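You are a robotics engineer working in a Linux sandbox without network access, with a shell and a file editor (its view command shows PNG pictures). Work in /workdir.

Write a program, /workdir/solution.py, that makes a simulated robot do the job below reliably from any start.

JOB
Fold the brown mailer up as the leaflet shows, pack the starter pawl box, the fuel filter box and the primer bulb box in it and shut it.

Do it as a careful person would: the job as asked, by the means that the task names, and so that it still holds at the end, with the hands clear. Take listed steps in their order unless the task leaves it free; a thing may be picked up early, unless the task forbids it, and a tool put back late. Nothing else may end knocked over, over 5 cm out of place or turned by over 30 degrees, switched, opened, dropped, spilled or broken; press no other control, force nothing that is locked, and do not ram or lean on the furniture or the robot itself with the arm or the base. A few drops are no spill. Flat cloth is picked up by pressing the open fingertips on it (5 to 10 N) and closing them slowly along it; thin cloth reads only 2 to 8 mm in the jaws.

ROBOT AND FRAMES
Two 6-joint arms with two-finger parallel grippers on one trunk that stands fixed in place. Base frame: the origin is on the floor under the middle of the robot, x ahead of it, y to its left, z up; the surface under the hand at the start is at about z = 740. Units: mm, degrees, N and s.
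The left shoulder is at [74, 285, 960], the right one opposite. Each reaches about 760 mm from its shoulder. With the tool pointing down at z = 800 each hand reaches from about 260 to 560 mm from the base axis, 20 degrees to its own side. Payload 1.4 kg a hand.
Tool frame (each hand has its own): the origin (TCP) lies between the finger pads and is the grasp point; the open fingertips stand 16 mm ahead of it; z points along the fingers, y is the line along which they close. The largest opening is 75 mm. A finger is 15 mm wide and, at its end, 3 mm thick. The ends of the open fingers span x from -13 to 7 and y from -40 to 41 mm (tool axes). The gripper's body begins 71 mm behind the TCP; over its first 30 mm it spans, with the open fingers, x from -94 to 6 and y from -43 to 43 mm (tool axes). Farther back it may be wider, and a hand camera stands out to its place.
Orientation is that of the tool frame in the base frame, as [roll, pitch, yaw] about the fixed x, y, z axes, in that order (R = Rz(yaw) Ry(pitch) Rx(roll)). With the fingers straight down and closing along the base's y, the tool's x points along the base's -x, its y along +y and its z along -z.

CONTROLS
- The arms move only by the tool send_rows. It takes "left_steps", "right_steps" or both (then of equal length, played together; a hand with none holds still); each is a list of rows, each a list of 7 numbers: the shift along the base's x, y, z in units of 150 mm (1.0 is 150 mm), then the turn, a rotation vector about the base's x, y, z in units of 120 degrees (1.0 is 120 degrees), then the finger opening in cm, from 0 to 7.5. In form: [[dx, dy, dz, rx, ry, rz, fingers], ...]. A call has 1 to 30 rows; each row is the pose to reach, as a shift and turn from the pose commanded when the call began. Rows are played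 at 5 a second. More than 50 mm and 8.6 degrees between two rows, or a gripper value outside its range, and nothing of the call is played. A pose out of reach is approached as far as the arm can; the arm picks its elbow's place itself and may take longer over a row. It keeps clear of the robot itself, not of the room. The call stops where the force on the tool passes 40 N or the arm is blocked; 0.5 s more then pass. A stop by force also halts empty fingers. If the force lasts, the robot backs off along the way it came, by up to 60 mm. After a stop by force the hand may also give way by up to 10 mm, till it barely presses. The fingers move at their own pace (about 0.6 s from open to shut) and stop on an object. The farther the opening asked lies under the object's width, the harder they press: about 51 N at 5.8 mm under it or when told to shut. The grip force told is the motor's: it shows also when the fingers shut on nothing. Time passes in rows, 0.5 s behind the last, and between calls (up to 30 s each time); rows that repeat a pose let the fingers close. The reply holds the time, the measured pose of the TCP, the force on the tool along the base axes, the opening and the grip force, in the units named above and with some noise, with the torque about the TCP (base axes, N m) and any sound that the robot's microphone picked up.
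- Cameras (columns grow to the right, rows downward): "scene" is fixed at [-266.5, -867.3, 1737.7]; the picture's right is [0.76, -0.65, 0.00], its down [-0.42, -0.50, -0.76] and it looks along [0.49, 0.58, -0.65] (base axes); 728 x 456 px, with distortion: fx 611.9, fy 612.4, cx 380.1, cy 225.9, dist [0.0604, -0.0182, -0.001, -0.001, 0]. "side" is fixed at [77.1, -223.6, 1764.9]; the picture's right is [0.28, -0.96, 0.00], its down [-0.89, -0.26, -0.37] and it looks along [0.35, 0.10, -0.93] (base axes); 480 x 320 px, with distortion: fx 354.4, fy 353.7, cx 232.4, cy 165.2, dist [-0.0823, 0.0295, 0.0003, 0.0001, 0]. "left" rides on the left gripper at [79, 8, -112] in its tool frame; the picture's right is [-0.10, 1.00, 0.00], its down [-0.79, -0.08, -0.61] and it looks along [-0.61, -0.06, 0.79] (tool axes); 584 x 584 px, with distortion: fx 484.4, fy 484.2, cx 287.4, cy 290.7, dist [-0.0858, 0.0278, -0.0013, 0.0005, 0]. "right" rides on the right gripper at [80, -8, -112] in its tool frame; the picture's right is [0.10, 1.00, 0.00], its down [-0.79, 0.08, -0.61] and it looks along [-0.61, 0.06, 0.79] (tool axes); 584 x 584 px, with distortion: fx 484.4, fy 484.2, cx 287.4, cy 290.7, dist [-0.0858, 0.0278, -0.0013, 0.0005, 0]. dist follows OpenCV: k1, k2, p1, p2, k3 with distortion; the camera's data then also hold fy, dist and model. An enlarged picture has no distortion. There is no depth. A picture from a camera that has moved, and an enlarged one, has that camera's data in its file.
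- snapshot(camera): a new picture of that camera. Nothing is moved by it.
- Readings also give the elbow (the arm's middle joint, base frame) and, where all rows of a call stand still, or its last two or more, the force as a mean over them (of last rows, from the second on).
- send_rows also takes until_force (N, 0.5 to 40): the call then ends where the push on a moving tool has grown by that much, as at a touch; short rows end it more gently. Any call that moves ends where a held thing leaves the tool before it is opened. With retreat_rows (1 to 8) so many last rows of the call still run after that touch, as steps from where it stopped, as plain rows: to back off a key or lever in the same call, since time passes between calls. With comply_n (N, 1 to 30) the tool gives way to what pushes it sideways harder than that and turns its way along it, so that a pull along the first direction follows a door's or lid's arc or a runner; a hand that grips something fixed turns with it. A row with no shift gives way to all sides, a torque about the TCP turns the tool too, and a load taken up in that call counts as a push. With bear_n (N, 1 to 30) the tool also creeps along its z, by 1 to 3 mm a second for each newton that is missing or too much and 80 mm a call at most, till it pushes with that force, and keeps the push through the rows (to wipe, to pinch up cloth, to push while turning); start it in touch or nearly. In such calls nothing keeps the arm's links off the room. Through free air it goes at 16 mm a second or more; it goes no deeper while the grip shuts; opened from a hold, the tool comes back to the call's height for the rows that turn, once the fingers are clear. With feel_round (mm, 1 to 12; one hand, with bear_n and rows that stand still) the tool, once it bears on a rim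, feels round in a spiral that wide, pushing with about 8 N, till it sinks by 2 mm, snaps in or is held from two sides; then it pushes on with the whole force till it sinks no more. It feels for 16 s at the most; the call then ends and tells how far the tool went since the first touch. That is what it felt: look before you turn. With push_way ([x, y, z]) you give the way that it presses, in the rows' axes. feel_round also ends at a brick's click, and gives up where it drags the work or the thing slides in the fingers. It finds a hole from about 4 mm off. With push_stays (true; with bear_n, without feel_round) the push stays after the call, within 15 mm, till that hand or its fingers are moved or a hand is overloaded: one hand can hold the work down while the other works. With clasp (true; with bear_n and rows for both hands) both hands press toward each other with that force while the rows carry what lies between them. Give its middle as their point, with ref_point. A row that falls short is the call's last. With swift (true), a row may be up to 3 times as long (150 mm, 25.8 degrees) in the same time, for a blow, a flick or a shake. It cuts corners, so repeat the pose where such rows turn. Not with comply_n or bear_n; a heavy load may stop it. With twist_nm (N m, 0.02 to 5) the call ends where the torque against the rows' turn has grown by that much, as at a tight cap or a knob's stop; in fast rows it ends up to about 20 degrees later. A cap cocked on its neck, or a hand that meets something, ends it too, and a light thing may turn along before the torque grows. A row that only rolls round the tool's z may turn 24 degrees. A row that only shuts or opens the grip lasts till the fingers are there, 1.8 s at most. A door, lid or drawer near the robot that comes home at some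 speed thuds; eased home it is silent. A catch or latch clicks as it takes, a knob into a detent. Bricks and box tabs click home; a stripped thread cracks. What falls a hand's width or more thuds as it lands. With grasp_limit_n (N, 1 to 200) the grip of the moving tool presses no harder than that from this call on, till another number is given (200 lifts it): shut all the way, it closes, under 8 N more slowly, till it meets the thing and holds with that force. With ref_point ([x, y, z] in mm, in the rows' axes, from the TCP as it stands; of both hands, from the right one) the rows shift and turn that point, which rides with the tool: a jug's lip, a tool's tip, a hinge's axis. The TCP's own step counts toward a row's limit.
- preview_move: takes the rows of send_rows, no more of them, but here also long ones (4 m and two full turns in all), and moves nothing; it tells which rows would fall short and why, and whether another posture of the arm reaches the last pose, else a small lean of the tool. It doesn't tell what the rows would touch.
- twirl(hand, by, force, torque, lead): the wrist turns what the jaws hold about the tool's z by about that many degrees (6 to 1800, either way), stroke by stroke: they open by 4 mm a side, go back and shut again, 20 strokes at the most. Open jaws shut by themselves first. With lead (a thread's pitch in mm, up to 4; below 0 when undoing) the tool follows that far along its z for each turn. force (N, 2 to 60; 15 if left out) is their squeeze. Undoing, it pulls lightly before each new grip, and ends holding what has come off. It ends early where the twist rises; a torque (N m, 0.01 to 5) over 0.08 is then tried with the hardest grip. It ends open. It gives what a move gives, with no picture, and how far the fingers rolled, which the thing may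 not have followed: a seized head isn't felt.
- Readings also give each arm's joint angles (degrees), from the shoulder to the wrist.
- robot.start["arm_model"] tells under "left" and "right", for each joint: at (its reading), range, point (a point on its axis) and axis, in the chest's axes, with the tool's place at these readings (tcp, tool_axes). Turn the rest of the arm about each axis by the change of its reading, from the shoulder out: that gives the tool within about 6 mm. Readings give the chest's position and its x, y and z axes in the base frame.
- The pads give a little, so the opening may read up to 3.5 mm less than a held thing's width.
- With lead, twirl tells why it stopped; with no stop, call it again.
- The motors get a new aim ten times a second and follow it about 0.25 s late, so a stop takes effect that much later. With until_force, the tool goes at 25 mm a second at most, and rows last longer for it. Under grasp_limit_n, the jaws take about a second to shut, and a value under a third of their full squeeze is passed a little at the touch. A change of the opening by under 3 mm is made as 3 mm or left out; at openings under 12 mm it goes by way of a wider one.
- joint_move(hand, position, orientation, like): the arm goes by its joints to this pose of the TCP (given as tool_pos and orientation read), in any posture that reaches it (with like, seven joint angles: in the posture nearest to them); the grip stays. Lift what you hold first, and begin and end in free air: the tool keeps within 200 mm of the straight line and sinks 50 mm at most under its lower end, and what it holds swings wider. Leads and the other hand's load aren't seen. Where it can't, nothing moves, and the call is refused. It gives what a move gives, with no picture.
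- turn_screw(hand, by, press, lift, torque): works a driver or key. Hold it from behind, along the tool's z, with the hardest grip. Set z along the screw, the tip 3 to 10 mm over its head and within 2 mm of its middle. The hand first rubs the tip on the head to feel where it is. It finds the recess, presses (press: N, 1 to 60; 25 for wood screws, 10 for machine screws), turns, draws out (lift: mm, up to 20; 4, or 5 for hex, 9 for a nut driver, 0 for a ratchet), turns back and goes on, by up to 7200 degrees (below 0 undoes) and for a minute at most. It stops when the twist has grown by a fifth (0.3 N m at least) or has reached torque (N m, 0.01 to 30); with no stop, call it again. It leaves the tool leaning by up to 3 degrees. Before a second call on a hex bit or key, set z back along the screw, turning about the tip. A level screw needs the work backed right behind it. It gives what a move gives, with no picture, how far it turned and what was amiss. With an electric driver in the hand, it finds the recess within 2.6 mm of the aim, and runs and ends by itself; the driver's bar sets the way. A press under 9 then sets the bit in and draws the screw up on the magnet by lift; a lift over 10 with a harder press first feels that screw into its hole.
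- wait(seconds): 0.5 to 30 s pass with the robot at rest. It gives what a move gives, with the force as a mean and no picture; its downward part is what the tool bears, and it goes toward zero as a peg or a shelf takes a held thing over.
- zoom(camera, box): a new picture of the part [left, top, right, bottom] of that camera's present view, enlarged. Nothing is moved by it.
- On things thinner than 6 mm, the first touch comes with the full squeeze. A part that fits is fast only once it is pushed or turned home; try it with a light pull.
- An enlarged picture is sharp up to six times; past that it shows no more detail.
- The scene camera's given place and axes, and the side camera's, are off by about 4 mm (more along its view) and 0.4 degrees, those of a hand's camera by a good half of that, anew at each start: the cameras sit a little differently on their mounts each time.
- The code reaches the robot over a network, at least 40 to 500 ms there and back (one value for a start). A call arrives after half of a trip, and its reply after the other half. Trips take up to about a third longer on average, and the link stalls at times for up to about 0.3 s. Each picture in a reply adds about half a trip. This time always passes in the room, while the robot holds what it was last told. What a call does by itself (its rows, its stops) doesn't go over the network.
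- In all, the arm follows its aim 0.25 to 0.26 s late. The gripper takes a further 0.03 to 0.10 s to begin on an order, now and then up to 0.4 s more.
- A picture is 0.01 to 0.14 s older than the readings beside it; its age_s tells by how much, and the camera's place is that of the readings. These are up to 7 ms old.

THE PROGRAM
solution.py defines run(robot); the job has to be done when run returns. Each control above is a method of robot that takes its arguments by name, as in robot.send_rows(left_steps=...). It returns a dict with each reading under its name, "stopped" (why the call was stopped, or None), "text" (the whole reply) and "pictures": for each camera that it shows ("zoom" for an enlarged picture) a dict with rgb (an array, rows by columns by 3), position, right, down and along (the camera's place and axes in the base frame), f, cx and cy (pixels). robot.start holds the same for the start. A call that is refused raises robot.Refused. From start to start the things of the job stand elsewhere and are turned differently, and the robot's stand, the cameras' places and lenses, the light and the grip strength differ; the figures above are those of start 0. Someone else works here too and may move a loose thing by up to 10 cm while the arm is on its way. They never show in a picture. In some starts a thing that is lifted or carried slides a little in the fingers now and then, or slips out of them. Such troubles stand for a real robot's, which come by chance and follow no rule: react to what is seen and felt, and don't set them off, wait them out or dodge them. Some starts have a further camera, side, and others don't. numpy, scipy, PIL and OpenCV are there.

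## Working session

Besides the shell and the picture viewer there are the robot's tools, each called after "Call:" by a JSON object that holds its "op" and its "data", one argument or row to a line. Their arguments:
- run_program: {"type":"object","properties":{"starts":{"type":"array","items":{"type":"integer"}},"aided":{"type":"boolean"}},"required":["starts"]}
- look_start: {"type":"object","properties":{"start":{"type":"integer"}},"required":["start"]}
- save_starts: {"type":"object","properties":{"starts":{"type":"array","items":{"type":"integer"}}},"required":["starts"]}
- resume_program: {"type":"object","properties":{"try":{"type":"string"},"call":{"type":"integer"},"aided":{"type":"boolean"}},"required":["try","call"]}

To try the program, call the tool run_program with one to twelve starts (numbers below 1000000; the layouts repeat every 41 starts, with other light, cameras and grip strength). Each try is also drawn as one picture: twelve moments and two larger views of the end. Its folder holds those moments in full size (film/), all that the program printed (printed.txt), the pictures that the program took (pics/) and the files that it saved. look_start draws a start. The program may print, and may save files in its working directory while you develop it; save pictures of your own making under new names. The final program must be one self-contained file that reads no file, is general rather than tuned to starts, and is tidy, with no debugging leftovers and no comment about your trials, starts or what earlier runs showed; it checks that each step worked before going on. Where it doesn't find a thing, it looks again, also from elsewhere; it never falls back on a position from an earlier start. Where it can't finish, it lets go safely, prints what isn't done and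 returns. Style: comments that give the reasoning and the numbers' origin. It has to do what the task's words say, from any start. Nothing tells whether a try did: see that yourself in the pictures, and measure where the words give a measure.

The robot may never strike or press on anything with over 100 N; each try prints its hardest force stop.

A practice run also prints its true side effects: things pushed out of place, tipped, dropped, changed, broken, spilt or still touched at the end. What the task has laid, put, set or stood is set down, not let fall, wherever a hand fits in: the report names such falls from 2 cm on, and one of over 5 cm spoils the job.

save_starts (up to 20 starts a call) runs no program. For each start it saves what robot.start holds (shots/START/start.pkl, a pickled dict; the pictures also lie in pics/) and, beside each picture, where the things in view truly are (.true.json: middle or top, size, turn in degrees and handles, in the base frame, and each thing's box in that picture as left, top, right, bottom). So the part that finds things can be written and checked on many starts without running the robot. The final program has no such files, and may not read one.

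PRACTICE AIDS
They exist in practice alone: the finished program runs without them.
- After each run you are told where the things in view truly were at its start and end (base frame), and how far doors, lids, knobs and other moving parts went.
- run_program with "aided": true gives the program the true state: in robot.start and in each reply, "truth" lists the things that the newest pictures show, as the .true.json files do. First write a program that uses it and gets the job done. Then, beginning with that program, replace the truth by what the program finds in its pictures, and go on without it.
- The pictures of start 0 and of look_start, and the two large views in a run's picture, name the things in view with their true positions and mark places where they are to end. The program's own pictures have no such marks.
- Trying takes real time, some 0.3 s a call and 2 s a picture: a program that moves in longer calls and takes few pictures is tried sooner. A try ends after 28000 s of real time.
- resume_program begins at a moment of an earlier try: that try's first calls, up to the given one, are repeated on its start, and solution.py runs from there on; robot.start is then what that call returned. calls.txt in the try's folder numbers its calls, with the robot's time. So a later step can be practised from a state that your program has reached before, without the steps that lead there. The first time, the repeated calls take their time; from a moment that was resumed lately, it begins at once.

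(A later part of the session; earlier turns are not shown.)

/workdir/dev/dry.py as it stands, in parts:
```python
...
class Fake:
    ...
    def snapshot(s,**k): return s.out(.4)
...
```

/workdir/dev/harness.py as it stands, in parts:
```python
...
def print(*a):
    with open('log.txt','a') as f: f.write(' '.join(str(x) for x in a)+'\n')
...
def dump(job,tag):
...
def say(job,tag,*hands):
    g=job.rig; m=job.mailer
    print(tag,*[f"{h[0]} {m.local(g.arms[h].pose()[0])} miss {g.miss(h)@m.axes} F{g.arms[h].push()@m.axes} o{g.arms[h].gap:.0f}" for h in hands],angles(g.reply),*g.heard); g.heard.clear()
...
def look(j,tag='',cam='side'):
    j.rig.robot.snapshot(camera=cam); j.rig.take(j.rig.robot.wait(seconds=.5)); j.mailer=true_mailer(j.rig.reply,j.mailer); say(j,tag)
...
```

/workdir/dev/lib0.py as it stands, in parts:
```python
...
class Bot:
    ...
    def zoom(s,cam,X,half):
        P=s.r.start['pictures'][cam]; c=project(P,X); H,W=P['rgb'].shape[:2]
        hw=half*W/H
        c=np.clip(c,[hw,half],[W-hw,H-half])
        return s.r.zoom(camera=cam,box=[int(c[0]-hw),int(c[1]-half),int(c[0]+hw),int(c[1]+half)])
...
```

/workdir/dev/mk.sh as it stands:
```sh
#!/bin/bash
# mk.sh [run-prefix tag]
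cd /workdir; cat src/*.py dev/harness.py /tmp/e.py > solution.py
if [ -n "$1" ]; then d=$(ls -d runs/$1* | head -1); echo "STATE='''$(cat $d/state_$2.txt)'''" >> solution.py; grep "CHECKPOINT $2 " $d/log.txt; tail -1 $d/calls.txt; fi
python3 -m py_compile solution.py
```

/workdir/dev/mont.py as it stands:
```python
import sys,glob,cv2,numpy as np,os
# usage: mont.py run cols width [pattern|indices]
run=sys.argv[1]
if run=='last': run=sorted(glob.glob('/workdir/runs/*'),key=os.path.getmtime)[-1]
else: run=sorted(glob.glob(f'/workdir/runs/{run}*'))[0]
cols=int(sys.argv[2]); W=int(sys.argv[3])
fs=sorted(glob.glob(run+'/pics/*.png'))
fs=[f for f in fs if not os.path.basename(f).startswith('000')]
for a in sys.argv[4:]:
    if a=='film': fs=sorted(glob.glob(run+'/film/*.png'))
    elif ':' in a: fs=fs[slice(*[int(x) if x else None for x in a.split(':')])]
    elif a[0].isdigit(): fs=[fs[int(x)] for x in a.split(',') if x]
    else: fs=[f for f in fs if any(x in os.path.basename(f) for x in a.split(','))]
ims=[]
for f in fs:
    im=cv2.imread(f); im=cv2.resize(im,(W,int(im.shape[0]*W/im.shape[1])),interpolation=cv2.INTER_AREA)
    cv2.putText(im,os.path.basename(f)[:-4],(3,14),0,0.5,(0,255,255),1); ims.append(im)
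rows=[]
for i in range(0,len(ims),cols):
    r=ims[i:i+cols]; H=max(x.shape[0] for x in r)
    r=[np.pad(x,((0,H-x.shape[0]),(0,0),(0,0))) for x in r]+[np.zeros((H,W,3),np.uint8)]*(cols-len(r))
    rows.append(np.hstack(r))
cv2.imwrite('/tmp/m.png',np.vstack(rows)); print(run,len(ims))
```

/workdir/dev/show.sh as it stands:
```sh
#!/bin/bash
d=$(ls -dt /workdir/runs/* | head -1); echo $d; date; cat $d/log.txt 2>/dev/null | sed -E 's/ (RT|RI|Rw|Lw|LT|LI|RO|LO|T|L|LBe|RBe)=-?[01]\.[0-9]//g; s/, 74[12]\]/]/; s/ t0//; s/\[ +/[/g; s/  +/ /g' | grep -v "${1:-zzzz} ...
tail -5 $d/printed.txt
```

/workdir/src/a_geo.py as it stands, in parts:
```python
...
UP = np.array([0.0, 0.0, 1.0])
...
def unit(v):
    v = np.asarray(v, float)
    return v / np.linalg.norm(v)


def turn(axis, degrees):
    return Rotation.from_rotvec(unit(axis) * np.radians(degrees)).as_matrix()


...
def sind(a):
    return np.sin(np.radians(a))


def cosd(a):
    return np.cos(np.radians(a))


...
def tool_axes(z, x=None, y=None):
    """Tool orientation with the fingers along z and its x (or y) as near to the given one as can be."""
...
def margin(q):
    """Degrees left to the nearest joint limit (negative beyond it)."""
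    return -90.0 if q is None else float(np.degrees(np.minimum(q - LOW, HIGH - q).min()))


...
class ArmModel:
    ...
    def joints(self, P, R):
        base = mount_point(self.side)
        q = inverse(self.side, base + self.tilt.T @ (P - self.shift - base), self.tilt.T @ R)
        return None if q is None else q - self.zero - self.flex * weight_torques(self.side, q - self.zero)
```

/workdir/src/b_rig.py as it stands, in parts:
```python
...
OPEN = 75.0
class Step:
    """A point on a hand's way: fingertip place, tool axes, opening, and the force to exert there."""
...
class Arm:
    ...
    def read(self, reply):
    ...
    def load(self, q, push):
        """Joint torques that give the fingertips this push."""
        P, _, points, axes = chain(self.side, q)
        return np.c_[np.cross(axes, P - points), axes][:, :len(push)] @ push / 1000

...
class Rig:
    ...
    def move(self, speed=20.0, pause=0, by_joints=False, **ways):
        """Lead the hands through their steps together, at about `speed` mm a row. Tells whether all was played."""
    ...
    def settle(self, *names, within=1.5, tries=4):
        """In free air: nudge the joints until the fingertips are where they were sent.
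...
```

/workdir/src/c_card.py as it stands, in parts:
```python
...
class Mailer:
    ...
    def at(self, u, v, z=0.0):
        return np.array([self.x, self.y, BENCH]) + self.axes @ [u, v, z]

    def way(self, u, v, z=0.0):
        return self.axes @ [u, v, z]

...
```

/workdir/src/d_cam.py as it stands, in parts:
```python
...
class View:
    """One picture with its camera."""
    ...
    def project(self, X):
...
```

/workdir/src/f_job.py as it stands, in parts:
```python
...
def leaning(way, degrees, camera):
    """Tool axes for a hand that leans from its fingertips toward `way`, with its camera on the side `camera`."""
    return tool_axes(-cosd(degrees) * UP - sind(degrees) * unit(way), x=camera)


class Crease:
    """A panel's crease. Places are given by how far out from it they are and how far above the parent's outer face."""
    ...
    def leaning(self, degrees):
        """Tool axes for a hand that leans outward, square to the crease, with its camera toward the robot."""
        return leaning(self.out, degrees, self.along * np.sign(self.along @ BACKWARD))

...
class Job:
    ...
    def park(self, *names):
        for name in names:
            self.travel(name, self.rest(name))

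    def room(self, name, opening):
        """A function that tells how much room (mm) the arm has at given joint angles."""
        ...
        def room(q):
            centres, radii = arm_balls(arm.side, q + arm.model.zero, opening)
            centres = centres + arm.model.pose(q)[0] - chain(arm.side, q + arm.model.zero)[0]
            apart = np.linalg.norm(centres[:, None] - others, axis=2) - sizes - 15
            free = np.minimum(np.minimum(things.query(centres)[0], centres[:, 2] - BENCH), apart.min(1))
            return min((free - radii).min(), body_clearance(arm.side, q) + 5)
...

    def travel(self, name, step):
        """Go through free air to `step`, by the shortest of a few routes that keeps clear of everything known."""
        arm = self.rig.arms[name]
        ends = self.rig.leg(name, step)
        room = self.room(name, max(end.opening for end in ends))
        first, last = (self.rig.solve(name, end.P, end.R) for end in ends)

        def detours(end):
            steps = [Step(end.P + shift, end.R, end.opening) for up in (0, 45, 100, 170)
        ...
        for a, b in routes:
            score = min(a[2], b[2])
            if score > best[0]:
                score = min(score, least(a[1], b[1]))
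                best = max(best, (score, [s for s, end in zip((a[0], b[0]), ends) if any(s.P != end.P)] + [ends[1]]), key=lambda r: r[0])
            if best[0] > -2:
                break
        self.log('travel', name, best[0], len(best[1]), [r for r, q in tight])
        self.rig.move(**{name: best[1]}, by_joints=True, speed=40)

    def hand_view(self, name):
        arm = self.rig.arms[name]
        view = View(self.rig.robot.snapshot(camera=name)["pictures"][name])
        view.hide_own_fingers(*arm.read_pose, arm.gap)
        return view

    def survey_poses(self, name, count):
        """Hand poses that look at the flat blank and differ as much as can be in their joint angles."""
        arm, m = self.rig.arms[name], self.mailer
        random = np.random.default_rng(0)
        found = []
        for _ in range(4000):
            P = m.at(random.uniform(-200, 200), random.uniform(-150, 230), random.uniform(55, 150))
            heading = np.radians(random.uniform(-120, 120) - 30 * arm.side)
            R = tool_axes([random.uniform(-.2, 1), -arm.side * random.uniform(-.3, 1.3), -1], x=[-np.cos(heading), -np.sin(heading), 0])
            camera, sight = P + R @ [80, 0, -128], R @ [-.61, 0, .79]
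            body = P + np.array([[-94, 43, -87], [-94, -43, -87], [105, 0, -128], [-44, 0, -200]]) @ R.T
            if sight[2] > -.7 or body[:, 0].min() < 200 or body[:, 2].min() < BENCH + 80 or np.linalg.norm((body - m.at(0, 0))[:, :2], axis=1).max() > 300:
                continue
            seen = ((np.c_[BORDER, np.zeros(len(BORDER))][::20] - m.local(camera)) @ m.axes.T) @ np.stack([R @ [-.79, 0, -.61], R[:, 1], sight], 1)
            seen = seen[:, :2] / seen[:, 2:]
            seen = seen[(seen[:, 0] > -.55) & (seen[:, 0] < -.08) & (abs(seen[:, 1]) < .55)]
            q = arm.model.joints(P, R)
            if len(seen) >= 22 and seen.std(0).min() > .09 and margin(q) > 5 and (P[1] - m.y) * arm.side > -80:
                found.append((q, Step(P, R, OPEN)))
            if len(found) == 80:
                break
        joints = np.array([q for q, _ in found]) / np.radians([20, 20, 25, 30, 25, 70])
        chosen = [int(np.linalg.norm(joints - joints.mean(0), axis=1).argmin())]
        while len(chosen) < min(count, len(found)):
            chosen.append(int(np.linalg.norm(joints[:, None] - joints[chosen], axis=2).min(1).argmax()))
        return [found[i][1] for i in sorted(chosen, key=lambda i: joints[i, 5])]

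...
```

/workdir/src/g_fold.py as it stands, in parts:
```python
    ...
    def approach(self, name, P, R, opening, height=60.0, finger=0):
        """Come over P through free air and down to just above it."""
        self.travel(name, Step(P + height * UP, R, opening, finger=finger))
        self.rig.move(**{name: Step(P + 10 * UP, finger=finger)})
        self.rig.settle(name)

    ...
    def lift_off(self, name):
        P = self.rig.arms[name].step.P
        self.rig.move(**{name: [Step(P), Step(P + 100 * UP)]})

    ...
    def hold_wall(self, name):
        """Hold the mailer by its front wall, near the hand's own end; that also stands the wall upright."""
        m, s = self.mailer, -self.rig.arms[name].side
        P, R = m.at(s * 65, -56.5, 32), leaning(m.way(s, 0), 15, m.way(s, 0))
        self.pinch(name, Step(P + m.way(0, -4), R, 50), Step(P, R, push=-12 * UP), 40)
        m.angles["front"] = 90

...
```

```bash
cd /workdir && dev/show.sh
```

```text
/workdir/runs/056_start2
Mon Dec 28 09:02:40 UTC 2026
travel left 0.0 1 [47.9 124.4]
begin M[400, 6] -90.0 F=84.4 B=61.4 L=-3.2 RO=35.4 RFe=82.8 RBe=78.1
travel right 0.0 2 [32.2 31.7]
pinched r [65.2 -61.7 30.5] miss [0.2 -1.2 -1.5] F[0. 0. 0.] o2 M[395, 6] -90.0 F=89.9 B=61.8 L=-3.2 RO=34.3 RFe=84.6 RBe=78.0 LFe=86.7 LBe=78.5
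holding r [64.5 -58.7 30.9] miss [-0.5 -2.2 -1.1] F[0.5 -0.1 -8.8] o2 M[397, 6] -90.0 F=90.2 B=61.9 L=-3.2 RO=33.9 RFe=85.0 RBe=78.0 LFe=86.7 LBe=78.5
travel left 0.0 1 [124.4 26.5]
drawn l [-120.7 45.5 128.9] miss [-0.7 6.3 3.7] F[0.9 0. -1.2] o75 M[397, 6] -90.0 F=90.4 B=81.1 L=-2.6 RO=33.9 RFe=85.3 RBe=78.0 LFe=86.7 LBe=78.5
pinched l [-67.4 80.4 143.4] miss [0.6 -0.4 0.9] F[0. 0. 0.] o2 M[397, 6] -90.0 F=90.5 B=80.5 L=-2.1 RO=33.9 RFe=85.4 RBe=78.0 LBe=78.5
holding l [-66.4 69.5 145.6] miss [1.6 1. 1.5] F[-0.6 0. -9.4] o2 M[397, 6] -90.0 F=90.5 B=83.2 RO=33.9 RFe=85.4 RBe=78.0 LBe=78.5
held M[397, 6] -90.0 F=84.3 RO=33.9 RFe=82.7 RBe=78.0 LBe=78.5
CHECKPOINT lid clock 521.2 calls 16
travel right -2.0 2 [42.7 17. ]
up r [110.7 -27.1 98.4] miss [0.3 -3.1 0.1] F[-2.9 1.3 -1.8] o30 M[397, 6] -90.0 B=83.2 RO=87.4 RT=4.1 RI=3.3 RFe=89.0 RBe=89.0 LBe=78.5
roll 110 r [96.2 -27.1 97.7] miss [-1.3 -3.1 0.6] F[-3.3 0.9 -2.6] o40 M[397, 6] -90.0 F=82.9 RO=90.4 RT=11.8 RI=10.1 RFe=90.1 RBe=90.0 LBe=78.5
roll 130 r [80.2 -27.6 89. ] miss [-2.3 -3.6 -0.2] F[-2.8 1.1 -2.9] o40 M[396, 6] -90.0 F=82.9 RO=90.4 RT=29.0 RI=13.7 RFe=90.1 RBe=90.1 LBe=78.5
roll 150 r [76.9 -27.5 73.6] miss [-3.1 -3.5 3.1] F[-2.7 1.6 -4.7] o58 M[396, 7] -90.0 F=82.8 RO=90.5 RT=46.1 RI=13.0 RFe=91.0 RBe=91.0 LBe=78.5
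roll 180 r [77.6 -27.4 49.3] miss [1.3 -3.4 -2.7] F[-0.1 0.4 -3.1] o58 M[396, 7] -90.0 F=82.9 RO=88.1 RT=85.6 RI=13.4 RFe=89.2 RBe=89.2 LBe=78.5
roll 205 r [81.1 -27.3 39.8] miss [3.3 -3.3 -3.3] F[1.4 -0.4 -1.2] o48 M[396, 7] -90.0 F=83.5 RO=88.1 RT=88.0 RI=38.6 RFe=89.2 RBe=89.2 LBe=78.5
roll 230 r [87.5 -26.9 33.1] miss [4.8 -2.9 -1.1] F[1.9 -0.4 -0. ] o37 M[396, 7] -90.0 F=83.6 RO=88.6 RT=88.8 RI=61.7 RFe=89.5 RBe=89.5 LBe=78.5
roll 255 r [89.8 -26.1 29.2] miss [-0.6 -2.1 0.8] F[2. -0.1 1.3] o24 M[396, 6] -90.0 F=83.8 RO=89.1 RT=89.0 RI=74.5 RFe=89.7 RBe=89.7 LBe=78.5
pinched r [93.9 -26.4 30.1] miss [-0.9 -2.4 2.1] F[-0.2 0.4 -0.4] o9 M[397, 6] -90.0 F=83.8 RO=89.9 RT=70.1 RI=110.0 RFe=89.5 RBe=89.5 LBe=78.5
released r [92.5 -25.5 30.2] miss [-2.3 -1.5 2.2] F[-0.1 0.2 -0.3] o30 M[397, 6] -90.0 F=83.8 RO=89.8 RT=69.5 RI=109.1 RFe=89.5 RBe=89.5 LBe=78.5
travel right 0.0 2 [25.3 122.4]
travel left 0.0 1 [42. 124.4]
end M[397, 6] -90.0 RO=89.8 RT=69.5 RI=108.9 RFe=89.5 LFe=86.7 LBe=78.5
CHECKPOINT sideR clock 559.5 calls 34
```

```bash
cd /workdir && python3 - <<'E'
import pickle,glob
L=pickle.load(open(glob.glob('runs/056*')[0]+'/rec.pkl','rb'))
for i,(n,k,r) in enumerate(L):
    if 'click' in r['text'] or 'sound' in r['text']: print(i,r['text'][:1500])
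print(L[27][2]['text']); print(list(L[27][2].keys()))
for t in L[-1][2]['truth']: 
    if 'inner' in t['name'] or 'top' in t['name'] or t['name']=='brown mailer': print(t)
import subprocess
for d in sorted(glob.glob('runs/*/rec.pkl')):
    L=pickle.load(open(d,'rb'))
    s={l for n,k,r in L for l in r['text'].split('\n') if 'sound' in l or 'click' in l or 'thud' in l}
    if s: print(d,s)
E
```

```text
clock: 543.6
left_tool_pos: [468.5, 84.6, 897.3]
left_orientation: [-173.0, 51.4, 94.8]
left_ft_force: [0.6, 0.0, 9.0]
left_mean force: [0.88, 0.22, 9.48]
left_wrist_torque: [-0.22, 0.07, 0.02]
left_opening: 2.2
left_grip_force: 35.3
left_joint angles: [15.0, 35.9, 0.0, 83.4, 47.3, 39.6, -67.2]
left_elbow: [229.1, 255.2, 1174.1]
right_tool_pos: [365.2, -80.9, 788.7]
right_orientation: [178.7, 23.8, 179.1]
right_ft_force: [1.0, 1.6, 0.4]
right_mean force: [1.7, 1.4, -0.07]
right_wrist_torque: [-0.01, 0.04, -0.01]
right_opening: 29.7
right_grip_force: 0.1
right_joint angles: [37.8, 26.7, 0.0, 118.7, 14.8, 103.5, 36.0]
right_elbow: [168.9, -215.1, 1195.9]
right joints allow a turn about the tool's z of: [80.0, -160.0]
chest position: [-0.1, -0.1, 960.0]
chest axes: [[1.0, 0.0, 0.0001], [0.0, 1.0, 0.0], [-0.0001, 0.0, 1.0]]
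['stopped', 'text', 'clock', 'left_tool_pos', 'left_orientation', 'left_ft_force', 'left_mean force', 'left_wrist_torque', 'left_opening', 'left_grip_force', 'left_joint angles', 'left_elbow', 'right_tool_pos', 'right_orientation', 'right_ft_force', 'right_mean force', 'right_wrist_torque', 'right_opening', 'right_grip_force', 'right_joint angles', 'right_elbow', "right joints allow a turn about the tool's z of", 'chest position', 'chest axes', 'truth']
{'name': 'brown mailer', 'centre': [397.0, 6.0, 741.0], 'size': [196.0, 113.0, 3.0], 'yaw': -90.0, 'tilt': 0, 'foot_top_z': [740.0, 743.0]}
{'name': 'brown mailer left inner wall', 'centre': [396.0, 205.0, 742.0], 'handles': [[396.0, 229.0, 742.0]], 'moves': 'turns', 'axis': [1.0, 0.0, 0.0], 'pivot': [396.0, 174.0, 742.0], 'now': 0.2, 'shut_open': [90.0, 0.0]}
{'name': 'brown mailer left wall top', 'centre': [396.0, 171.0, 742.0], 'moves': 'turns', 'axis': [1.0, 0.0, 0.0], 'pivot': [396.0, 167.0, 742.0], 'now': 0.2, 'shut_open': [90.0, 0.0]}
{'name': 'brown mailer right wall top', 'centre': [397.0, -89.0, 806.0], 'moves': 'turns', 'axis': [-1.0, 0.0, 0.0], 'pivot': [397.0, -92.0, 805.0], 'now': 69.5, 'shut_open': [90.0, 0.0]}
{'name': 'brown mailer right inner wall', 'centre': [397.0, -85.0, 776.0], 'handles': [[397.0, -84.0, 753.0]], 'moves': 'turns', 'axis': [-1.0, 0.0, 0.0], 'pivot': [397.0, -86.0, 807.0], 'now': 108.9, 'shut_open': [90.0, 0.0]}Traceback (most recent call last):
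  File "<stdin>", line 11, in <module>
KeyError: 'text'
```

```bash
cd /workdir && cat > /tmp/e.py <<'E'
def experiment(robot,j,g,m):
    m=j.mailer; name='right'; s=1
    R=leaning(m.way(0,-1),8,m.way(s,0)); P=m.at(s*92,-5,67)
    j.approach(name,P,R,30,50); say(j,'over',name)
    for f in (4,8,12,16,20,25):
        g.move(right=Step(P,push=-f*UP),speed=10,pause=1); say(j,f'press {f}',name); print([l for l in g.reply['text'].split('\n') if not l.startswith(('left','right','chest','clock'))],[k for k in g.reply if not k.startswith(('left','right','chest','clock'))])
    j.lift_off(name); robot.snapshot(camera='right'); j.park('right'); look(j,'end')
    dump(j,'sideR')
E
dev/mk.sh 056 sideR; python3 dev/dry.py 056
```

```text
CHECKPOINT sideR clock 559.5 calls 34
284 559.5 s wait
travel right 0.0 2 [122.4  12.2]
[''] ['stopped', 'text', 'truth', 'pictures']
[''] ['stopped', 'text', 'truth', 'pictures']
[''] ['stopped', 'text', 'truth', 'pictures']
[''] ['stopped', 'text', 'truth', 'pictures']
[''] ['stopped', 'text', 'truth', 'pictures']
[''] ['stopped', 'text', 'truth', 'pictures']
travel right -1.3 2 [ 14.6 122.4]
end M[397, 6, 741] -90.0 t0 RO=89.8 RT=69.5 RI=108.9 RFe=89.5 LFe=86.7 LBe=78.5 Rw=1.1
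CHECKPOINT sideR clock 588.3000000000001 calls 18

calls 18 time 29
```

Call:
{"op": "resume_program", "data": {
  "try": "056_start2",
  "call": 284,
  "aided": true
}}

```text
start 2: the program ran to its end; ended at 588 s after 15 calls; force stops 0; side effects: none; picture: runs/057_start2/film.png
truly, at the start (base frame, mm): brown mailer middle [376.0, -56.0, 741.0], turned 164.0 degrees; starter pawl box middle [261.0, 216.0, 751.0], turned 105.0 degrees; brown mailer inside top [375.0, -60.0, 743.0], turned 164.0 degrees; fuel filter box middle [390.0, 234.0, 752.0], turned -103.0 degrees; primer bulb box middle [212.0, -384.0, 750.0], turned -133.0 degrees; brown mailer right front ear middle [285.0, 60.0, 741.0], turned to -0.0 degrees (shut 90.0, open 0.0); brown mailer back wall middle [352.0, -141.0, 741.0], turned to -0.0 degrees (shut 90.0, open 0.0); brown mailer lid middle [328.0, -224.0, 741.0], turned to -0.0 degrees (shut 90.0, open 0.0); brown mailer right back ear middle [237.0, -106.0, 741.0], turned to 0.0 degrees (shut 90.0, open 0.0); brown mailer right lid wing middle [222.0, -194.0, 741.0], turned to 0.0 degrees (shut 90.0, open 0.0); brown mailer front wall middle [400.0, 28.0, 741.0], turned to 0.0 degrees (shut 90.0, open 0.0); brown mailer right outer wall middle [251.0, -20.0, 741.0], turned to -0.0 degrees (shut 90.0, open 0.0); brown mailer tuck flap middle [305.0, -303.0, 741.0], turned to -0.0 degrees (shut 90.0, open 0.0); brown mailer right wall top middle [217.0, -11.0, 741.0], turned to 0.0 degrees (shut 90.0, open 0.0); brown mailer right inner wall middle [185.0, -1.0, 741.0], turned to 0.0 degrees (shut 90.0, open 0.0); brown mailer left lid wing middle [434.0, -255.0, 741.0], turned to 0.0 degrees (shut 90.0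, open 0.0)
truly, at the end (base frame, mm): brown mailer middle [397.0, 6.0, 741.0], turned -90.0 degrees; starter pawl box middle [308.0, 466.0, 751.0], turned 105.0 degrees; brown mailer inside top [401.0, 6.0, 743.0], turned -90.0 degrees; fuel filter box middle [418.0, 472.0, 752.0], turned -103.0 degrees; primer bulb box middle [212.0, -384.0, 750.0], turned -133.0 degrees; brown mailer left inner wall middle [396.0, 205.0, 742.0], turned to 0.2 degrees (shut 90.0, open 0.0); brown mailer left wall top middle [396.0, 171.0, 742.0], turned to 0.2 degrees (shut 90.0, open 0.0); brown mailer left front ear middle [361.0, 102.0, 774.0], turned to 86.7 degrees (shut 90.0, open 0.0); brown mailer left outer wall middle [396.0, 136.0, 742.0], turned to 0.1 degrees (shut 90.0, open 0.0); brown mailer left lid wing middle [467.0, 117.0, 859.0], turned to 0.1 degrees (shut 90.0, open 0.0); brown mailer right wall top middle [397.0, -89.0, 806.0], turned to 69.8 degrees (shut 90.0, open 0.0); brown mailer right front ear middle [362.0, -89.0, 774.0], turned to 89.5 degrees (shut 90.0, open 0.0); brown mailer right lid wing middle [467.0, -104.0, 859.0], turned to 1.1 degrees (shut 90.0, open 0.0); brown mailer right outer wall middle [397.0, -92.0, 773.0], turned to 89.8 degrees (shut 90.0, open 0.0); brown mailer left back ear middle [432.0, 106.0, 774.0], turned to 78.5 degrees (shut 90.0, open 0.0); brown mailer right inner wall middle [397.0, -85.0, 776.0], turned to 108.4 degrees (shut 90.0, open 0.0)
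truly, parts that move: brown mailer right front ear turns from 90 (shut) to 0 (open) degrees: -0 at the start, -0 to 91 on the way, 89.5 at the end; brown mailer back wall turns from 90 (shut) to 0 (open) degrees: -0 at the start, -0 to 83.7 on the way, 83.5 at the end; brown mailer lid turns from 90 (shut) to 0 (open) degrees: -0 at the start, -3.2 to 1 on the way, -0.9 at the end; brown mailer right back ear turns from 90 (shut) to 0 (open) degrees: 0 at the start, 0 to 91 on the way, 89.5 at the end; brown mailer right lid wing turns from 90 (shut) to 0 (open) degrees: 0 at the start, 0 to 1.1 on the way, 1.1 at the end; brown mailer front wall turns from 90 (shut) to 0 (open) degrees: 0 at the start, 0 to 90.5 on the way, 83.8 at the end; brown mailer right outer wall turns from 90 (shut) to 0 (open) degrees: -0 at the start, -0 to 90.5 on the way, 89.8 at the end; brown mailer tuck flap turns from 90 (shut) to 0 (open) degrees: -0 at the start, -1.3 to -0 on the way, -1 at the end
```

```bash
cd /workdir && dev/show.sh
```

```text
/workdir/runs/057_start2
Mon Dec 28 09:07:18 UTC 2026
travel right 0.0 2 [122.4 12.2]
over r [91.8 -5.5 77.5] miss [-0.2 -0.5 0.5] F[-0. 0.1 -0.2] o30 M[397, 6] -90.0 F=83.8 B=83.6 RO=89.8 RT=69.5 RI=108.9 RFe=89.5 RBe=89.5 LFe=86.7
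press 4 r [92.5 -7.4 71.2] miss [0.5 -2.4 4.2] F[0.1 1.2 -5.5] o30 M[397, 6] -90.0 F=83.8 B=83.6 RO=89.8 RT=69.8 RI=108.6 RFe=89.5 RBe=89.5 LFe=86.7
[] ['stopped', 'text', 'truth', 'pictures']
press 8 r [92.2 -7.1 71.4] miss [0.2 -2.1 4.4] F[0.2 1.1 -9.5] o30 M[397, 6] -90.0 F=83.8 B=83.6 RO=89.8 RT=69.8 RI=108.5 RFe=89.5 RBe=89.5 LFe=86.7
[] ['stopped', 'text', 'truth', 'pictures']
press 12 r [91.8 -6.4 72. ] miss [-0.2 -1.4 5. ] F[0.2 1.1 -13.9] o30 M[397, 6] -90.0 F=83.8 B=83.6 RO=89.8 RT=70.0 RI=108.4 RFe=89.5 RBe=89.5 LFe=86.7
[] ['stopped', 'text', 'truth', 'pictures']
press 16 r [90.9 -6.5 72.2] miss [-1.1 -1.5 5.2] F[0.2 0.8 -17.9] o30 M[397, 6] -90.0 F=83.8 B=83.6 RO=89.8 RT=70.1 RI=108.2 RFe=89.5 RBe=89.5 LFe=86.7
[] ['stopped', 'text', 'truth', 'pictures']
press 20 r [93.1 -6.9 71.5] miss [1.1 -1.9 4.5] F[0.2 0.5 -21.5] o30 M[397, 6] -90.0 F=83.8 B=83.5 RO=89.8 RT=70.2 RI=108.1 RFe=89.5 RBe=89.5 LFe=86.7
[] ['stopped', 'text', 'truth', 'pictures']
press 25 r [93.3 -7.2 68.4] miss [1.3 -2.2 1.4] F[0.3 0. -26.1] o30 M[397, 6] -90.0 F=83.8 B=83.5 RO=89.7 RT=70.3 RI=107.9 RFe=89.5 RBe=89.5 LFe=86.7
[] ['stopped', 'text', 'truth', 'pictures']
travel right -1.3 2 [14.6 122.4]
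end M[397, 6] -90.0 RO=89.8 RT=69.8 RI=108.4 RFe=89.5 LFe=86.7 LBe=78.5
CHECKPOINT sideR clock 588.1 calls 15
```

```bash
cd /workdir && cat > /tmp/e.py <<'E'
def experiment(robot,j,g,m):
    m=j.mailer; name='left'
    def aim(name,target,sight,dist,roll):
        # tool axes for a camera that looks along sight
        s=unit(sight); d=unit(np.asarray(roll,float)-np.dot(roll,s)*s)  # picture's up
        z=.79*s+.61*(-d)*1; x=-.61*s+.79*d
        R=tool_axes(z,x); return Step(target-dist*s-R@[80,8*g.arms[name].side,-128],R,OPEN)
    for tgt,sight,dist in ((m.at(90,-10,5),m.way(.55,0,-.83),230),):
        best=None
        for a in range(0,360,15):
            st=aim(name,tgt,sight,dist,[cosd(a),sind(a),0.01]); q=g.arms[name].model.joints(st.P,st.R)
            if margin(q)>5:
                r=j.room(name,75)(q)
                if best is None or r>best[0]: best=(r,st,a)
        print(best[0],best[2]); j.travel(name,best[1]); g.move(left=Step(),pause=2)
        v=View(robot.snapshot(camera=name)['pictures'][name]); c=v.project(tgt)
        robot.zoom(camera=name,box=[int(c[0]-150),int(c[1]-150),int(c[0]+150),int(c[1]+150)])
    dump(j,'x')
E
dev/mk.sh 057 sideR; python3 dev/dry.py 057
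```

```text
CHECKPOINT sideR clock 588.1 calls 15
299 588.1 s wait
52.40736234079638 75
travel left 0.0 2 [124.4  52.4]
CHECKPOINT x clock 596.1 calls 5

calls 5 time 9
```

Call:
{"op": "resume_program", "data": {
  "try": "057_start2",
  "call": 299,
  "aided": true
}}

```text
start 2: the program ran to its end; ended at 598 s after 5 calls; force stops 0; side effects: none; picture: runs/058_start2/film.png
truly, at the start (base frame, mm): brown mailer middle [376.0, -56.0, 741.0], turned 164.0 degrees; starter pawl box middle [261.0, 216.0, 751.0], turned 105.0 degrees; brown mailer inside top [375.0, -60.0, 743.0], turned 164.0 degrees; fuel filter box middle [390.0, 234.0, 752.0], turned -103.0 degrees; primer bulb box middle [212.0, -384.0, 750.0], turned -133.0 degrees; brown mailer right front ear middle [285.0, 60.0, 741.0], turned to -0.0 degrees (shut 90.0, open 0.0); brown mailer back wall middle [352.0, -141.0, 741.0], turned to -0.0 degrees (shut 90.0, open 0.0); brown mailer lid middle [328.0, -224.0, 741.0], turned to -0.0 degrees (shut 90.0, open 0.0); brown mailer right back ear middle [237.0, -106.0, 741.0], turned to 0.0 degrees (shut 90.0, open 0.0); brown mailer right lid wing middle [222.0, -194.0, 741.0], turned to 0.0 degrees (shut 90.0, open 0.0); brown mailer front wall middle [400.0, 28.0, 741.0], turned to 0.0 degrees (shut 90.0, open 0.0); brown mailer right outer wall middle [251.0, -20.0, 741.0], turned to -0.0 degrees (shut 90.0, open 0.0); brown mailer tuck flap middle [305.0, -303.0, 741.0], turned to -0.0 degrees (shut 90.0, open 0.0); brown mailer right wall top middle [217.0, -11.0, 741.0], turned to 0.0 degrees (shut 90.0, open 0.0); brown mailer right inner wall middle [185.0, -1.0, 741.0], turned to 0.0 degrees (shut 90.0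, open 0.0); brown mailer left lid wing middle [434.0, -255.0, 741.0], turned to 0.0 degrees (shut 90.0, open 0.0)
truly, at the end (base frame, mm): brown mailer middle [397.0, 6.0, 741.0], turned -90.0 degrees; starter pawl box middle [308.0, 466.0, 751.0], turned 105.0 degrees; brown mailer inside top [401.0, 6.0, 743.0], turned -90.0 degrees; fuel filter box middle [418.0, 472.0, 752.0], turned -103.0 degrees; primer bulb box middle [212.0, -384.0, 750.0], turned -133.0 degrees; brown mailer tuck flap middle [478.0, 6.0, 941.0], turned to -1.0 degrees (shut 90.0, open 0.0); brown mailer right lid wing middle [467.0, -104.0, 859.0], turned to 1.1 degrees (shut 90.0, open 0.0); brown mailer right wall top middle [397.0, -89.0, 806.0], turned to 69.8 degrees (shut 90.0, open 0.0); brown mailer lid middle [467.0, 6.0, 859.0], turned to -0.9 degrees (shut 90.0, open 0.0); brown mailer right front ear middle [362.0, -89.0, 774.0], turned to 89.5 degrees (shut 90.0, open 0.0); brown mailer right inner wall middle [397.0, -85.0, 776.0], turned to 108.4 degrees (shut 90.0, open 0.0); brown mailer right outer wall middle [397.0, -92.0, 773.0], turned to 89.8 degrees (shut 90.0, open 0.0); brown mailer front wall middle [337.0, 6.0, 773.0], turned to 83.8 degrees (shut 90.0, open 0.0); brown mailer back wall middle [457.0, 6.0, 773.0], turned to 83.5 degrees (shut 90.0, open 0.0); brown mailer left lid wing middle [467.0, 117.0, 859.0], turned to 0.1 degrees (shut 90.0, open 0.0); brown mailer left back ear middle [432.0, 106.0, 774.0], turned to 78.5 degrees (shut 90.0, open 0.0)
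truly, parts that move: brown mailer right front ear turns from 90 (shut) to 0 (open) degrees: -0 at the start, -0 to 89.5 on the way, 89.5 at the end; brown mailer back wall turns from 90 (shut) to 0 (open) degrees: -0 at the start, -0 to 83.6 on the way, 83.5 at the end; brown mailer lid turns from 90 (shut) to 0 (open) degrees: -0 at the start, -0.9 to -0 on the way, -0.9 at the end; brown mailer right back ear turns from 90 (shut) to 0 (open) degrees: 0 at the start, 0 to 0 on the way, 0 at the end; brown mailer right lid wing turns from 90 (shut) to 0 (open) degrees: 0 at the start, 0 to 1.1 on the way, 1.1 at the end; brown mailer front wall turns from 90 (shut) to 0 (open) degrees: 0 at the start, 0 to 83.8 on the way, 83.8 at the end; brown mailer right outer wall turns from 90 (shut) to 0 (open) degrees: -0 at the start, -0 to 89.8 on the way, 89.8 at the end; brown mailer tuck flap turns from 90 (shut) to 0 (open) degrees: -0 at the start, -1 to -0 on the way, -1 at the end
```

```bash
cd /workdir && dev/show.sh; python3 dev/mont.py last 2 750 left,zoom
```

```text
/workdir/runs/058_start2
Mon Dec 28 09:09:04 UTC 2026
52.40736234079638 75
travel left 0.0 2 [124.4 52.4]
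 ~~~~~~~~~~^^^^^^^^^^^^^^^^^^^^^^^^
 File "solution.py", line 1198, in experiment
 robot.zoom(camera=name,box=[int(c[0]-150),int(c[1]-150),int(c[0]+150),int(c[1]+150)])
 ~~~~~~~~~~^^^^^^^^^^^^^^^^^^^^^^^^^^^^^^^^^^^^^^^^^^^^^^^^^^^^^^^^^^^^^^^^^^^^^^^^^^^
 File "solution.py", line 1109, in f
 r=getattr(s._r,n)(**k); s.log.append((n,k,r)); return r
 ~~~~~~~~~~~~^^
Refused: -14 is not a number from 0 to 584

taken
/workdir/runs/058_start2 1
```

View /tmp/m.png

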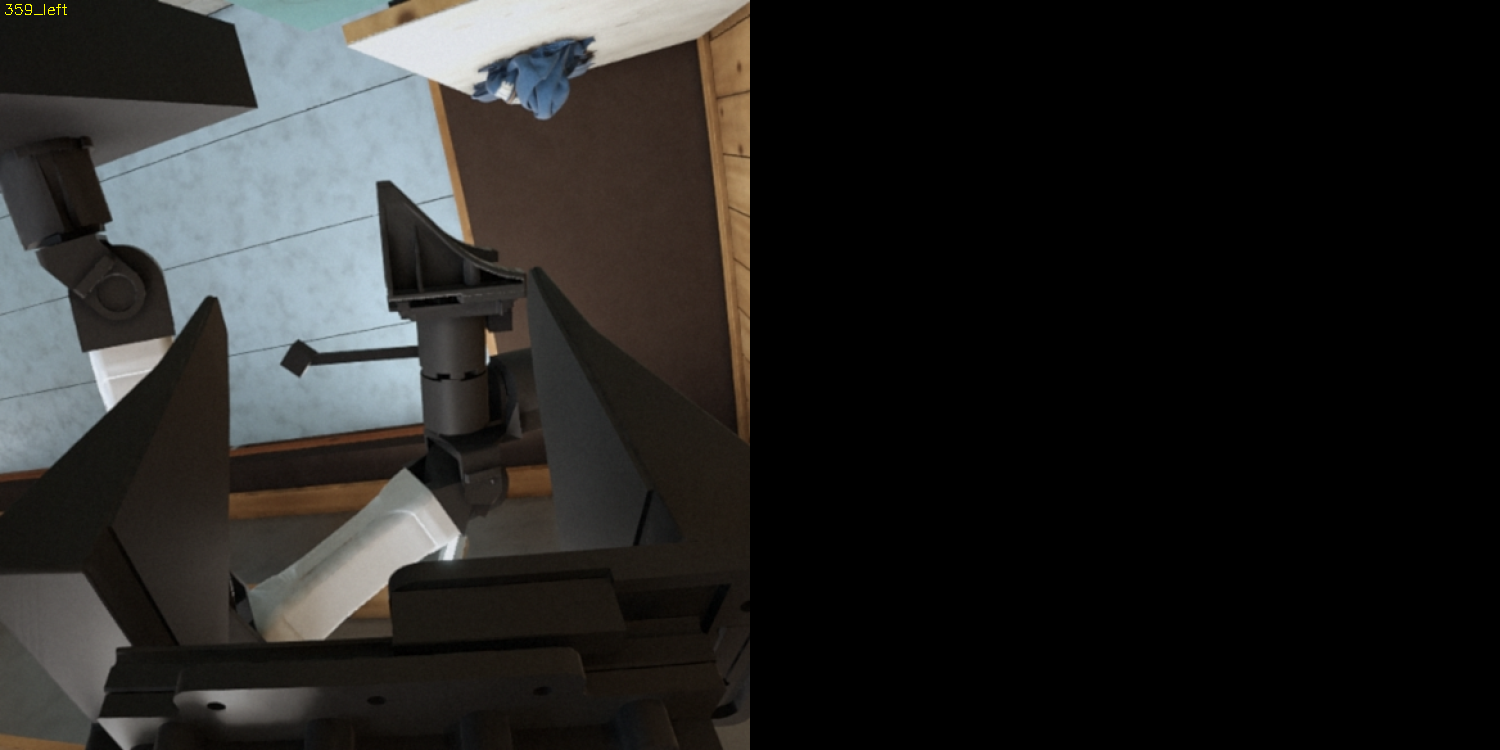

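```bash
cd /workdir && python3 - <<'E'
s=open('src/f_job.py').read()
s=s.replace('''    def survey_poses(self''','''    def look_at(self, name, target, sight, distance):
        """Bring the hand's camera `distance` from `target`, looking along `sight`, and take a picture."""
        arm, room = self.rig.arms[name], self.room(name, OPEN)
        sight, choices = unit(sight), []
        for heading in range(0, 360, 15):
            # the camera sees best over the fingertips, 28 degrees off the tool's z
            R = tool_axes(sight, x=[cosd(heading), sind(heading), 0]) @ turn([0, 1, 0], 24)
            P = target - distance * sight - R @ [80, 8 * arm.side, -128]
            q = arm.model.joints(P, R)
            if margin(q) > 3:
                choices.append((min(room(q), 30) - 8 * abs(q - arm.q).max(), Step(P, R, OPEN)))
        if not choices:
            return None
        self.travel(name, max(choices, key=lambda choice: choice[0])[1], pause=2)
        return self.hand_view(name)

    def survey_poses(self''')
s=s.replace('def travel(self, name, step):','def travel(self, name, step, pause=0):').replace('by_joints=True, speed=40)','by_joints=True, speed=40, pause=pause)')
open('src/f_job.py','w').write(s)
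E
cat > /tmp/e.py <<'E'
def experiment(robot,j,g,m):
    m=j.mailer; name='left'
    for tgt,sight,dist in ((m.at(90,-10,5),m.way(.55,0,-.83),230),(m.at(90,-10,5),m.way(.25,0,-.97),240)):
        v=j.look_at(name,tgt,sight,dist); c=np.clip(v.project(tgt),130,450); print(c)
        robot.zoom(camera=name,box=[int(c[0]-130),int(c[1]-130),int(c[0]+130),int(c[1]+130)])
    dump(j,'x')
E
dev/mk.sh 057 sideR; python3 dev/dry.py 057
```

```text
CHECKPOINT sideR clock 588.1 calls 15
299 588.1 s wait
travel left -0.6 2 [124.4  14.1]
[130.  208.5]
travel left -1.9 1 [14.1 26.4]
[130.  208.5]
CHECKPOINT x clock 600.0999999999999 calls 8

calls 8 time 13
```

Call:
{"op": "resume_program", "data": {
  "try": "057_start2",
  "call": 299,
  "aided": true
}}

```text
start 2: the program ran to its end; ended at 603 s after 8 calls; force stops 0; side effects: none; picture: runs/059_start2/film.png
truly, at the start (base frame, mm): brown mailer middle [376.0, -56.0, 741.0], turned 164.0 degrees; starter pawl box middle [261.0, 216.0, 751.0], turned 105.0 degrees; brown mailer inside top [375.0, -60.0, 743.0], turned 164.0 degrees; fuel filter box middle [390.0, 234.0, 752.0], turned -103.0 degrees; primer bulb box middle [212.0, -384.0, 750.0], turned -133.0 degrees; brown mailer right front ear middle [285.0, 60.0, 741.0], turned to -0.0 degrees (shut 90.0, open 0.0); brown mailer back wall middle [352.0, -141.0, 741.0], turned to -0.0 degrees (shut 90.0, open 0.0); brown mailer lid middle [328.0, -224.0, 741.0], turned to -0.0 degrees (shut 90.0, open 0.0); brown mailer right back ear middle [237.0, -106.0, 741.0], turned to 0.0 degrees (shut 90.0, open 0.0); brown mailer right lid wing middle [222.0, -194.0, 741.0], turned to 0.0 degrees (shut 90.0, open 0.0); brown mailer front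 wall middle [400.0, 28.0, 741.0], turned to 0.0 degrees (shut 90.0, open 0.0); brown mailer right outer wall middle [251.0, -20.0, 741.0], turned to -0.0 degrees (shut 90.0, open 0.0); brown mailer tuck flap middle [305.0, -303.0, 741.0], turned to -0.0 degrees (shut 90.0, open 0.0); brown mailer right wall top middle [217.0, -11.0, 741.0], turned to 0.0 degrees (shut 90.0, open 0.0); brown mailer right inner wall middle [185.0, -1.0, 741.0], turned to 0.0 degrees (shut 90.0, open 0.0); brown mailer left lid wing middle [434.0, -255.0, 741.0], turned to 0.0 degrees (shut 90.0, open 0.0)
truly, at the end (base frame, mm): brown mailer middle [397.0, 6.0, 741.0], turned -90.0 degrees; starter pawl box middle [308.0, 466.0, 751.0], turned 105.0 degrees; brown mailer inside top [401.0, 6.0, 743.0], turned -90.0 degrees; fuel filter box middle [418.0, 472.0, 752.0], turned -103.0 degrees; primer bulb box middle [212.0, -384.0, 750.0], turned -133.0 degrees; brown mailer right wall top middle [397.0, -89.0, 806.0], turned to 69.8 degrees (shut 90.0, open 0.0); brown mailer right front ear middle [362.0, -89.0, 774.0], turned to 89.5 degrees (shut 90.0, open 0.0); brown mailer right inner wall middle [397.0, -85.0, 776.0], turned to 108.4 degrees (shut 90.0, open 0.0); brown mailer right outer wall middle [397.0, -92.0, 773.0], turned to 89.8 degrees (shut 90.0, open 0.0); brown mailer right back ear middle [432.0, -89.0, 774.0], turned to 89.5 degrees (shut 90.0, open 0.0); brown mailer right lid wing middle [467.0, -104.0, 859.0], turned to 1.1 degrees (shut 90.0, open 0.0); brown mailer front wall middle [337.0, 6.0, 773.0], turned to 83.8 degrees (shut 90.0, open 0.0); brown mailer lid middle [467.0, 6.0, 859.0], turned to -0.9 degrees (shut 90.0, open 0.0); brown mailer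 back wall middle [457.0, 6.0, 773.0], turned to 83.5 degrees (shut 90.0, open 0.0); brown mailer tuck flap middle [478.0, 6.0, 941.0], turned to -1.0 degrees (shut 90.0, open 0.0); brown mailer left back ear middle [432.0, 106.0, 774.0], turned to 78.5 degrees (shut 90.0, open 0.0)
truly, parts that move: brown mailer right front ear turns from 90 (shut) to 0 (open) degrees: -0 at the start, -0 to 89.5 on the way, 89.5 at the end; brown mailer back wall turns from 90 (shut) to 0 (open) degrees: -0 at the start, -0 to 83.5 on the way, 83.5 at the end; brown mailer lid turns from 90 (shut) to 0 (open) degrees: -0 at the start, -0.9 to -0 on the way, -0.9 at the end; brown mailer right back ear turns from 90 (shut) to 0 (open) degrees: 0 at the start, 0 to 89.5 on the way, 89.5 at the end; brown mailer right lid wing turns from 90 (shut) to 0 (open) degrees: 0 at the start, 0 to 1.1 on the way, 1.1 at the end; brown mailer front wall turns from 90 (shut) to 0 (open) degrees: 0 at the start, 0 to 83.8 on the way, 83.8 at the end; brown mailer right outer wall turns from 90 (shut) to 0 (open) degrees: -0 at the start, -0 to 89.8 on the way, 89.8 at the end; brown mailer tuck flap turns from 90 (shut) to 0 (open) degrees: -0 at the start, -1 to -0 on the way, -1 at the end
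```

```bash
cd /workdir && dev/show.sh; python3 dev/mont.py last 2 700 left,zoom
```

```text
/workdir/runs/059_start2
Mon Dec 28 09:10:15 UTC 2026
travel left -0.6 2 [124.4 14.1]
[319.9 143.7]
travel left -1.9 1 [14.1 26.4]
[312. 136.9]
CHECKPOINT x clock 601.3 calls 8
/workdir/runs/059_start2 4
```

View /tmp/m.png

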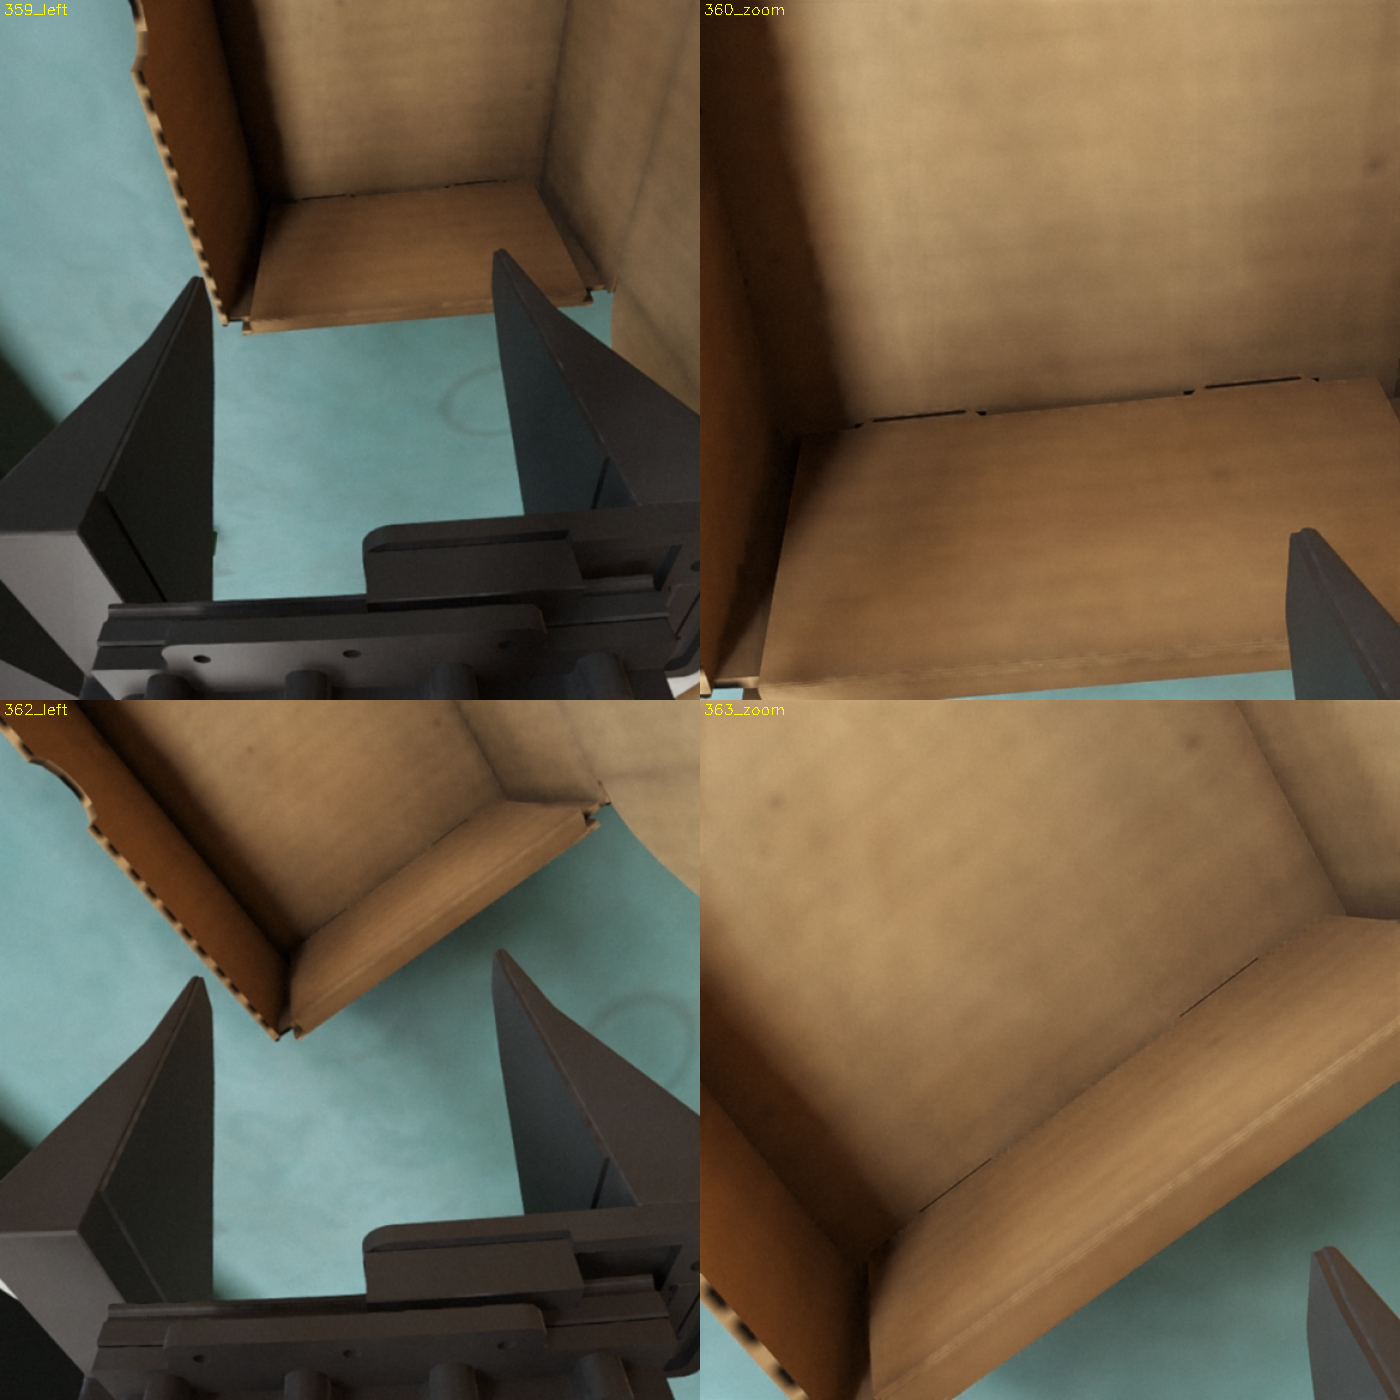

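```bash
cd /workdir && cat > /tmp/e.py <<'E'
def tell(j,tag,*h):
    say(j,tag,*h); x=[l for l in j.rig.reply['text'].split('\n') if not l.startswith(('left','right','chest','clock'))]
    if x: print(x)
def experiment(robot,j,g,m):
    m=j.mailer; name='right'; s=1
    c=Crease(m,'outerR',-14); R=c.leaning(0)@turn([0,1,0],-22); inner=-np.sign(R[:,1]@c.out)
    j.travel(name,Step(c.at(-3.5,85),R,36)); g.move(right=Step(c.at(-3.5,14))); g.settle(name); tell(j,'down',name)
    for lim in (5,15,58):
        g.move(right=Step(opening=0),grasp_limit_n=lim,pause=6); tell(j,f'pinch {lim} {g.reply["right_grip_force"]}',name)
        g.move(right=Step(opening=18),pause=2); tell(j,'open',name)
    j.hold_wall('left')
    g.move(right=Step(opening=40),pause=2)
    for f,d in ((3,0),(5,3),(7,5)):
        g.move(right=Step(c.at(-8,14),push=c.way(f,-d),finger=inner),pause=2,speed=10); tell(j,f'push {f} {d}',name)
    g.move(right=[Step(c.at(-3.5,14)),Step(c.at(-3.5,90))]); tell(j,'end',name)
    dump(j,'x')
E
dev/mk.sh 057 sideR; python3 dev/dry.py 057
```

```text
CHECKPOINT sideR clock 588.1 calls 15
299 588.1 s wait
travel right 0.0 2 [122.4  14.2]
['']
['']
['']
['']
['']
['']
['']
travel left 0.0 1 [124.4  14.8]
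['']
['']
['']
['']
CHECKPOINT x clock 626.5000000000001 calls 22

calls 22 time 38
```

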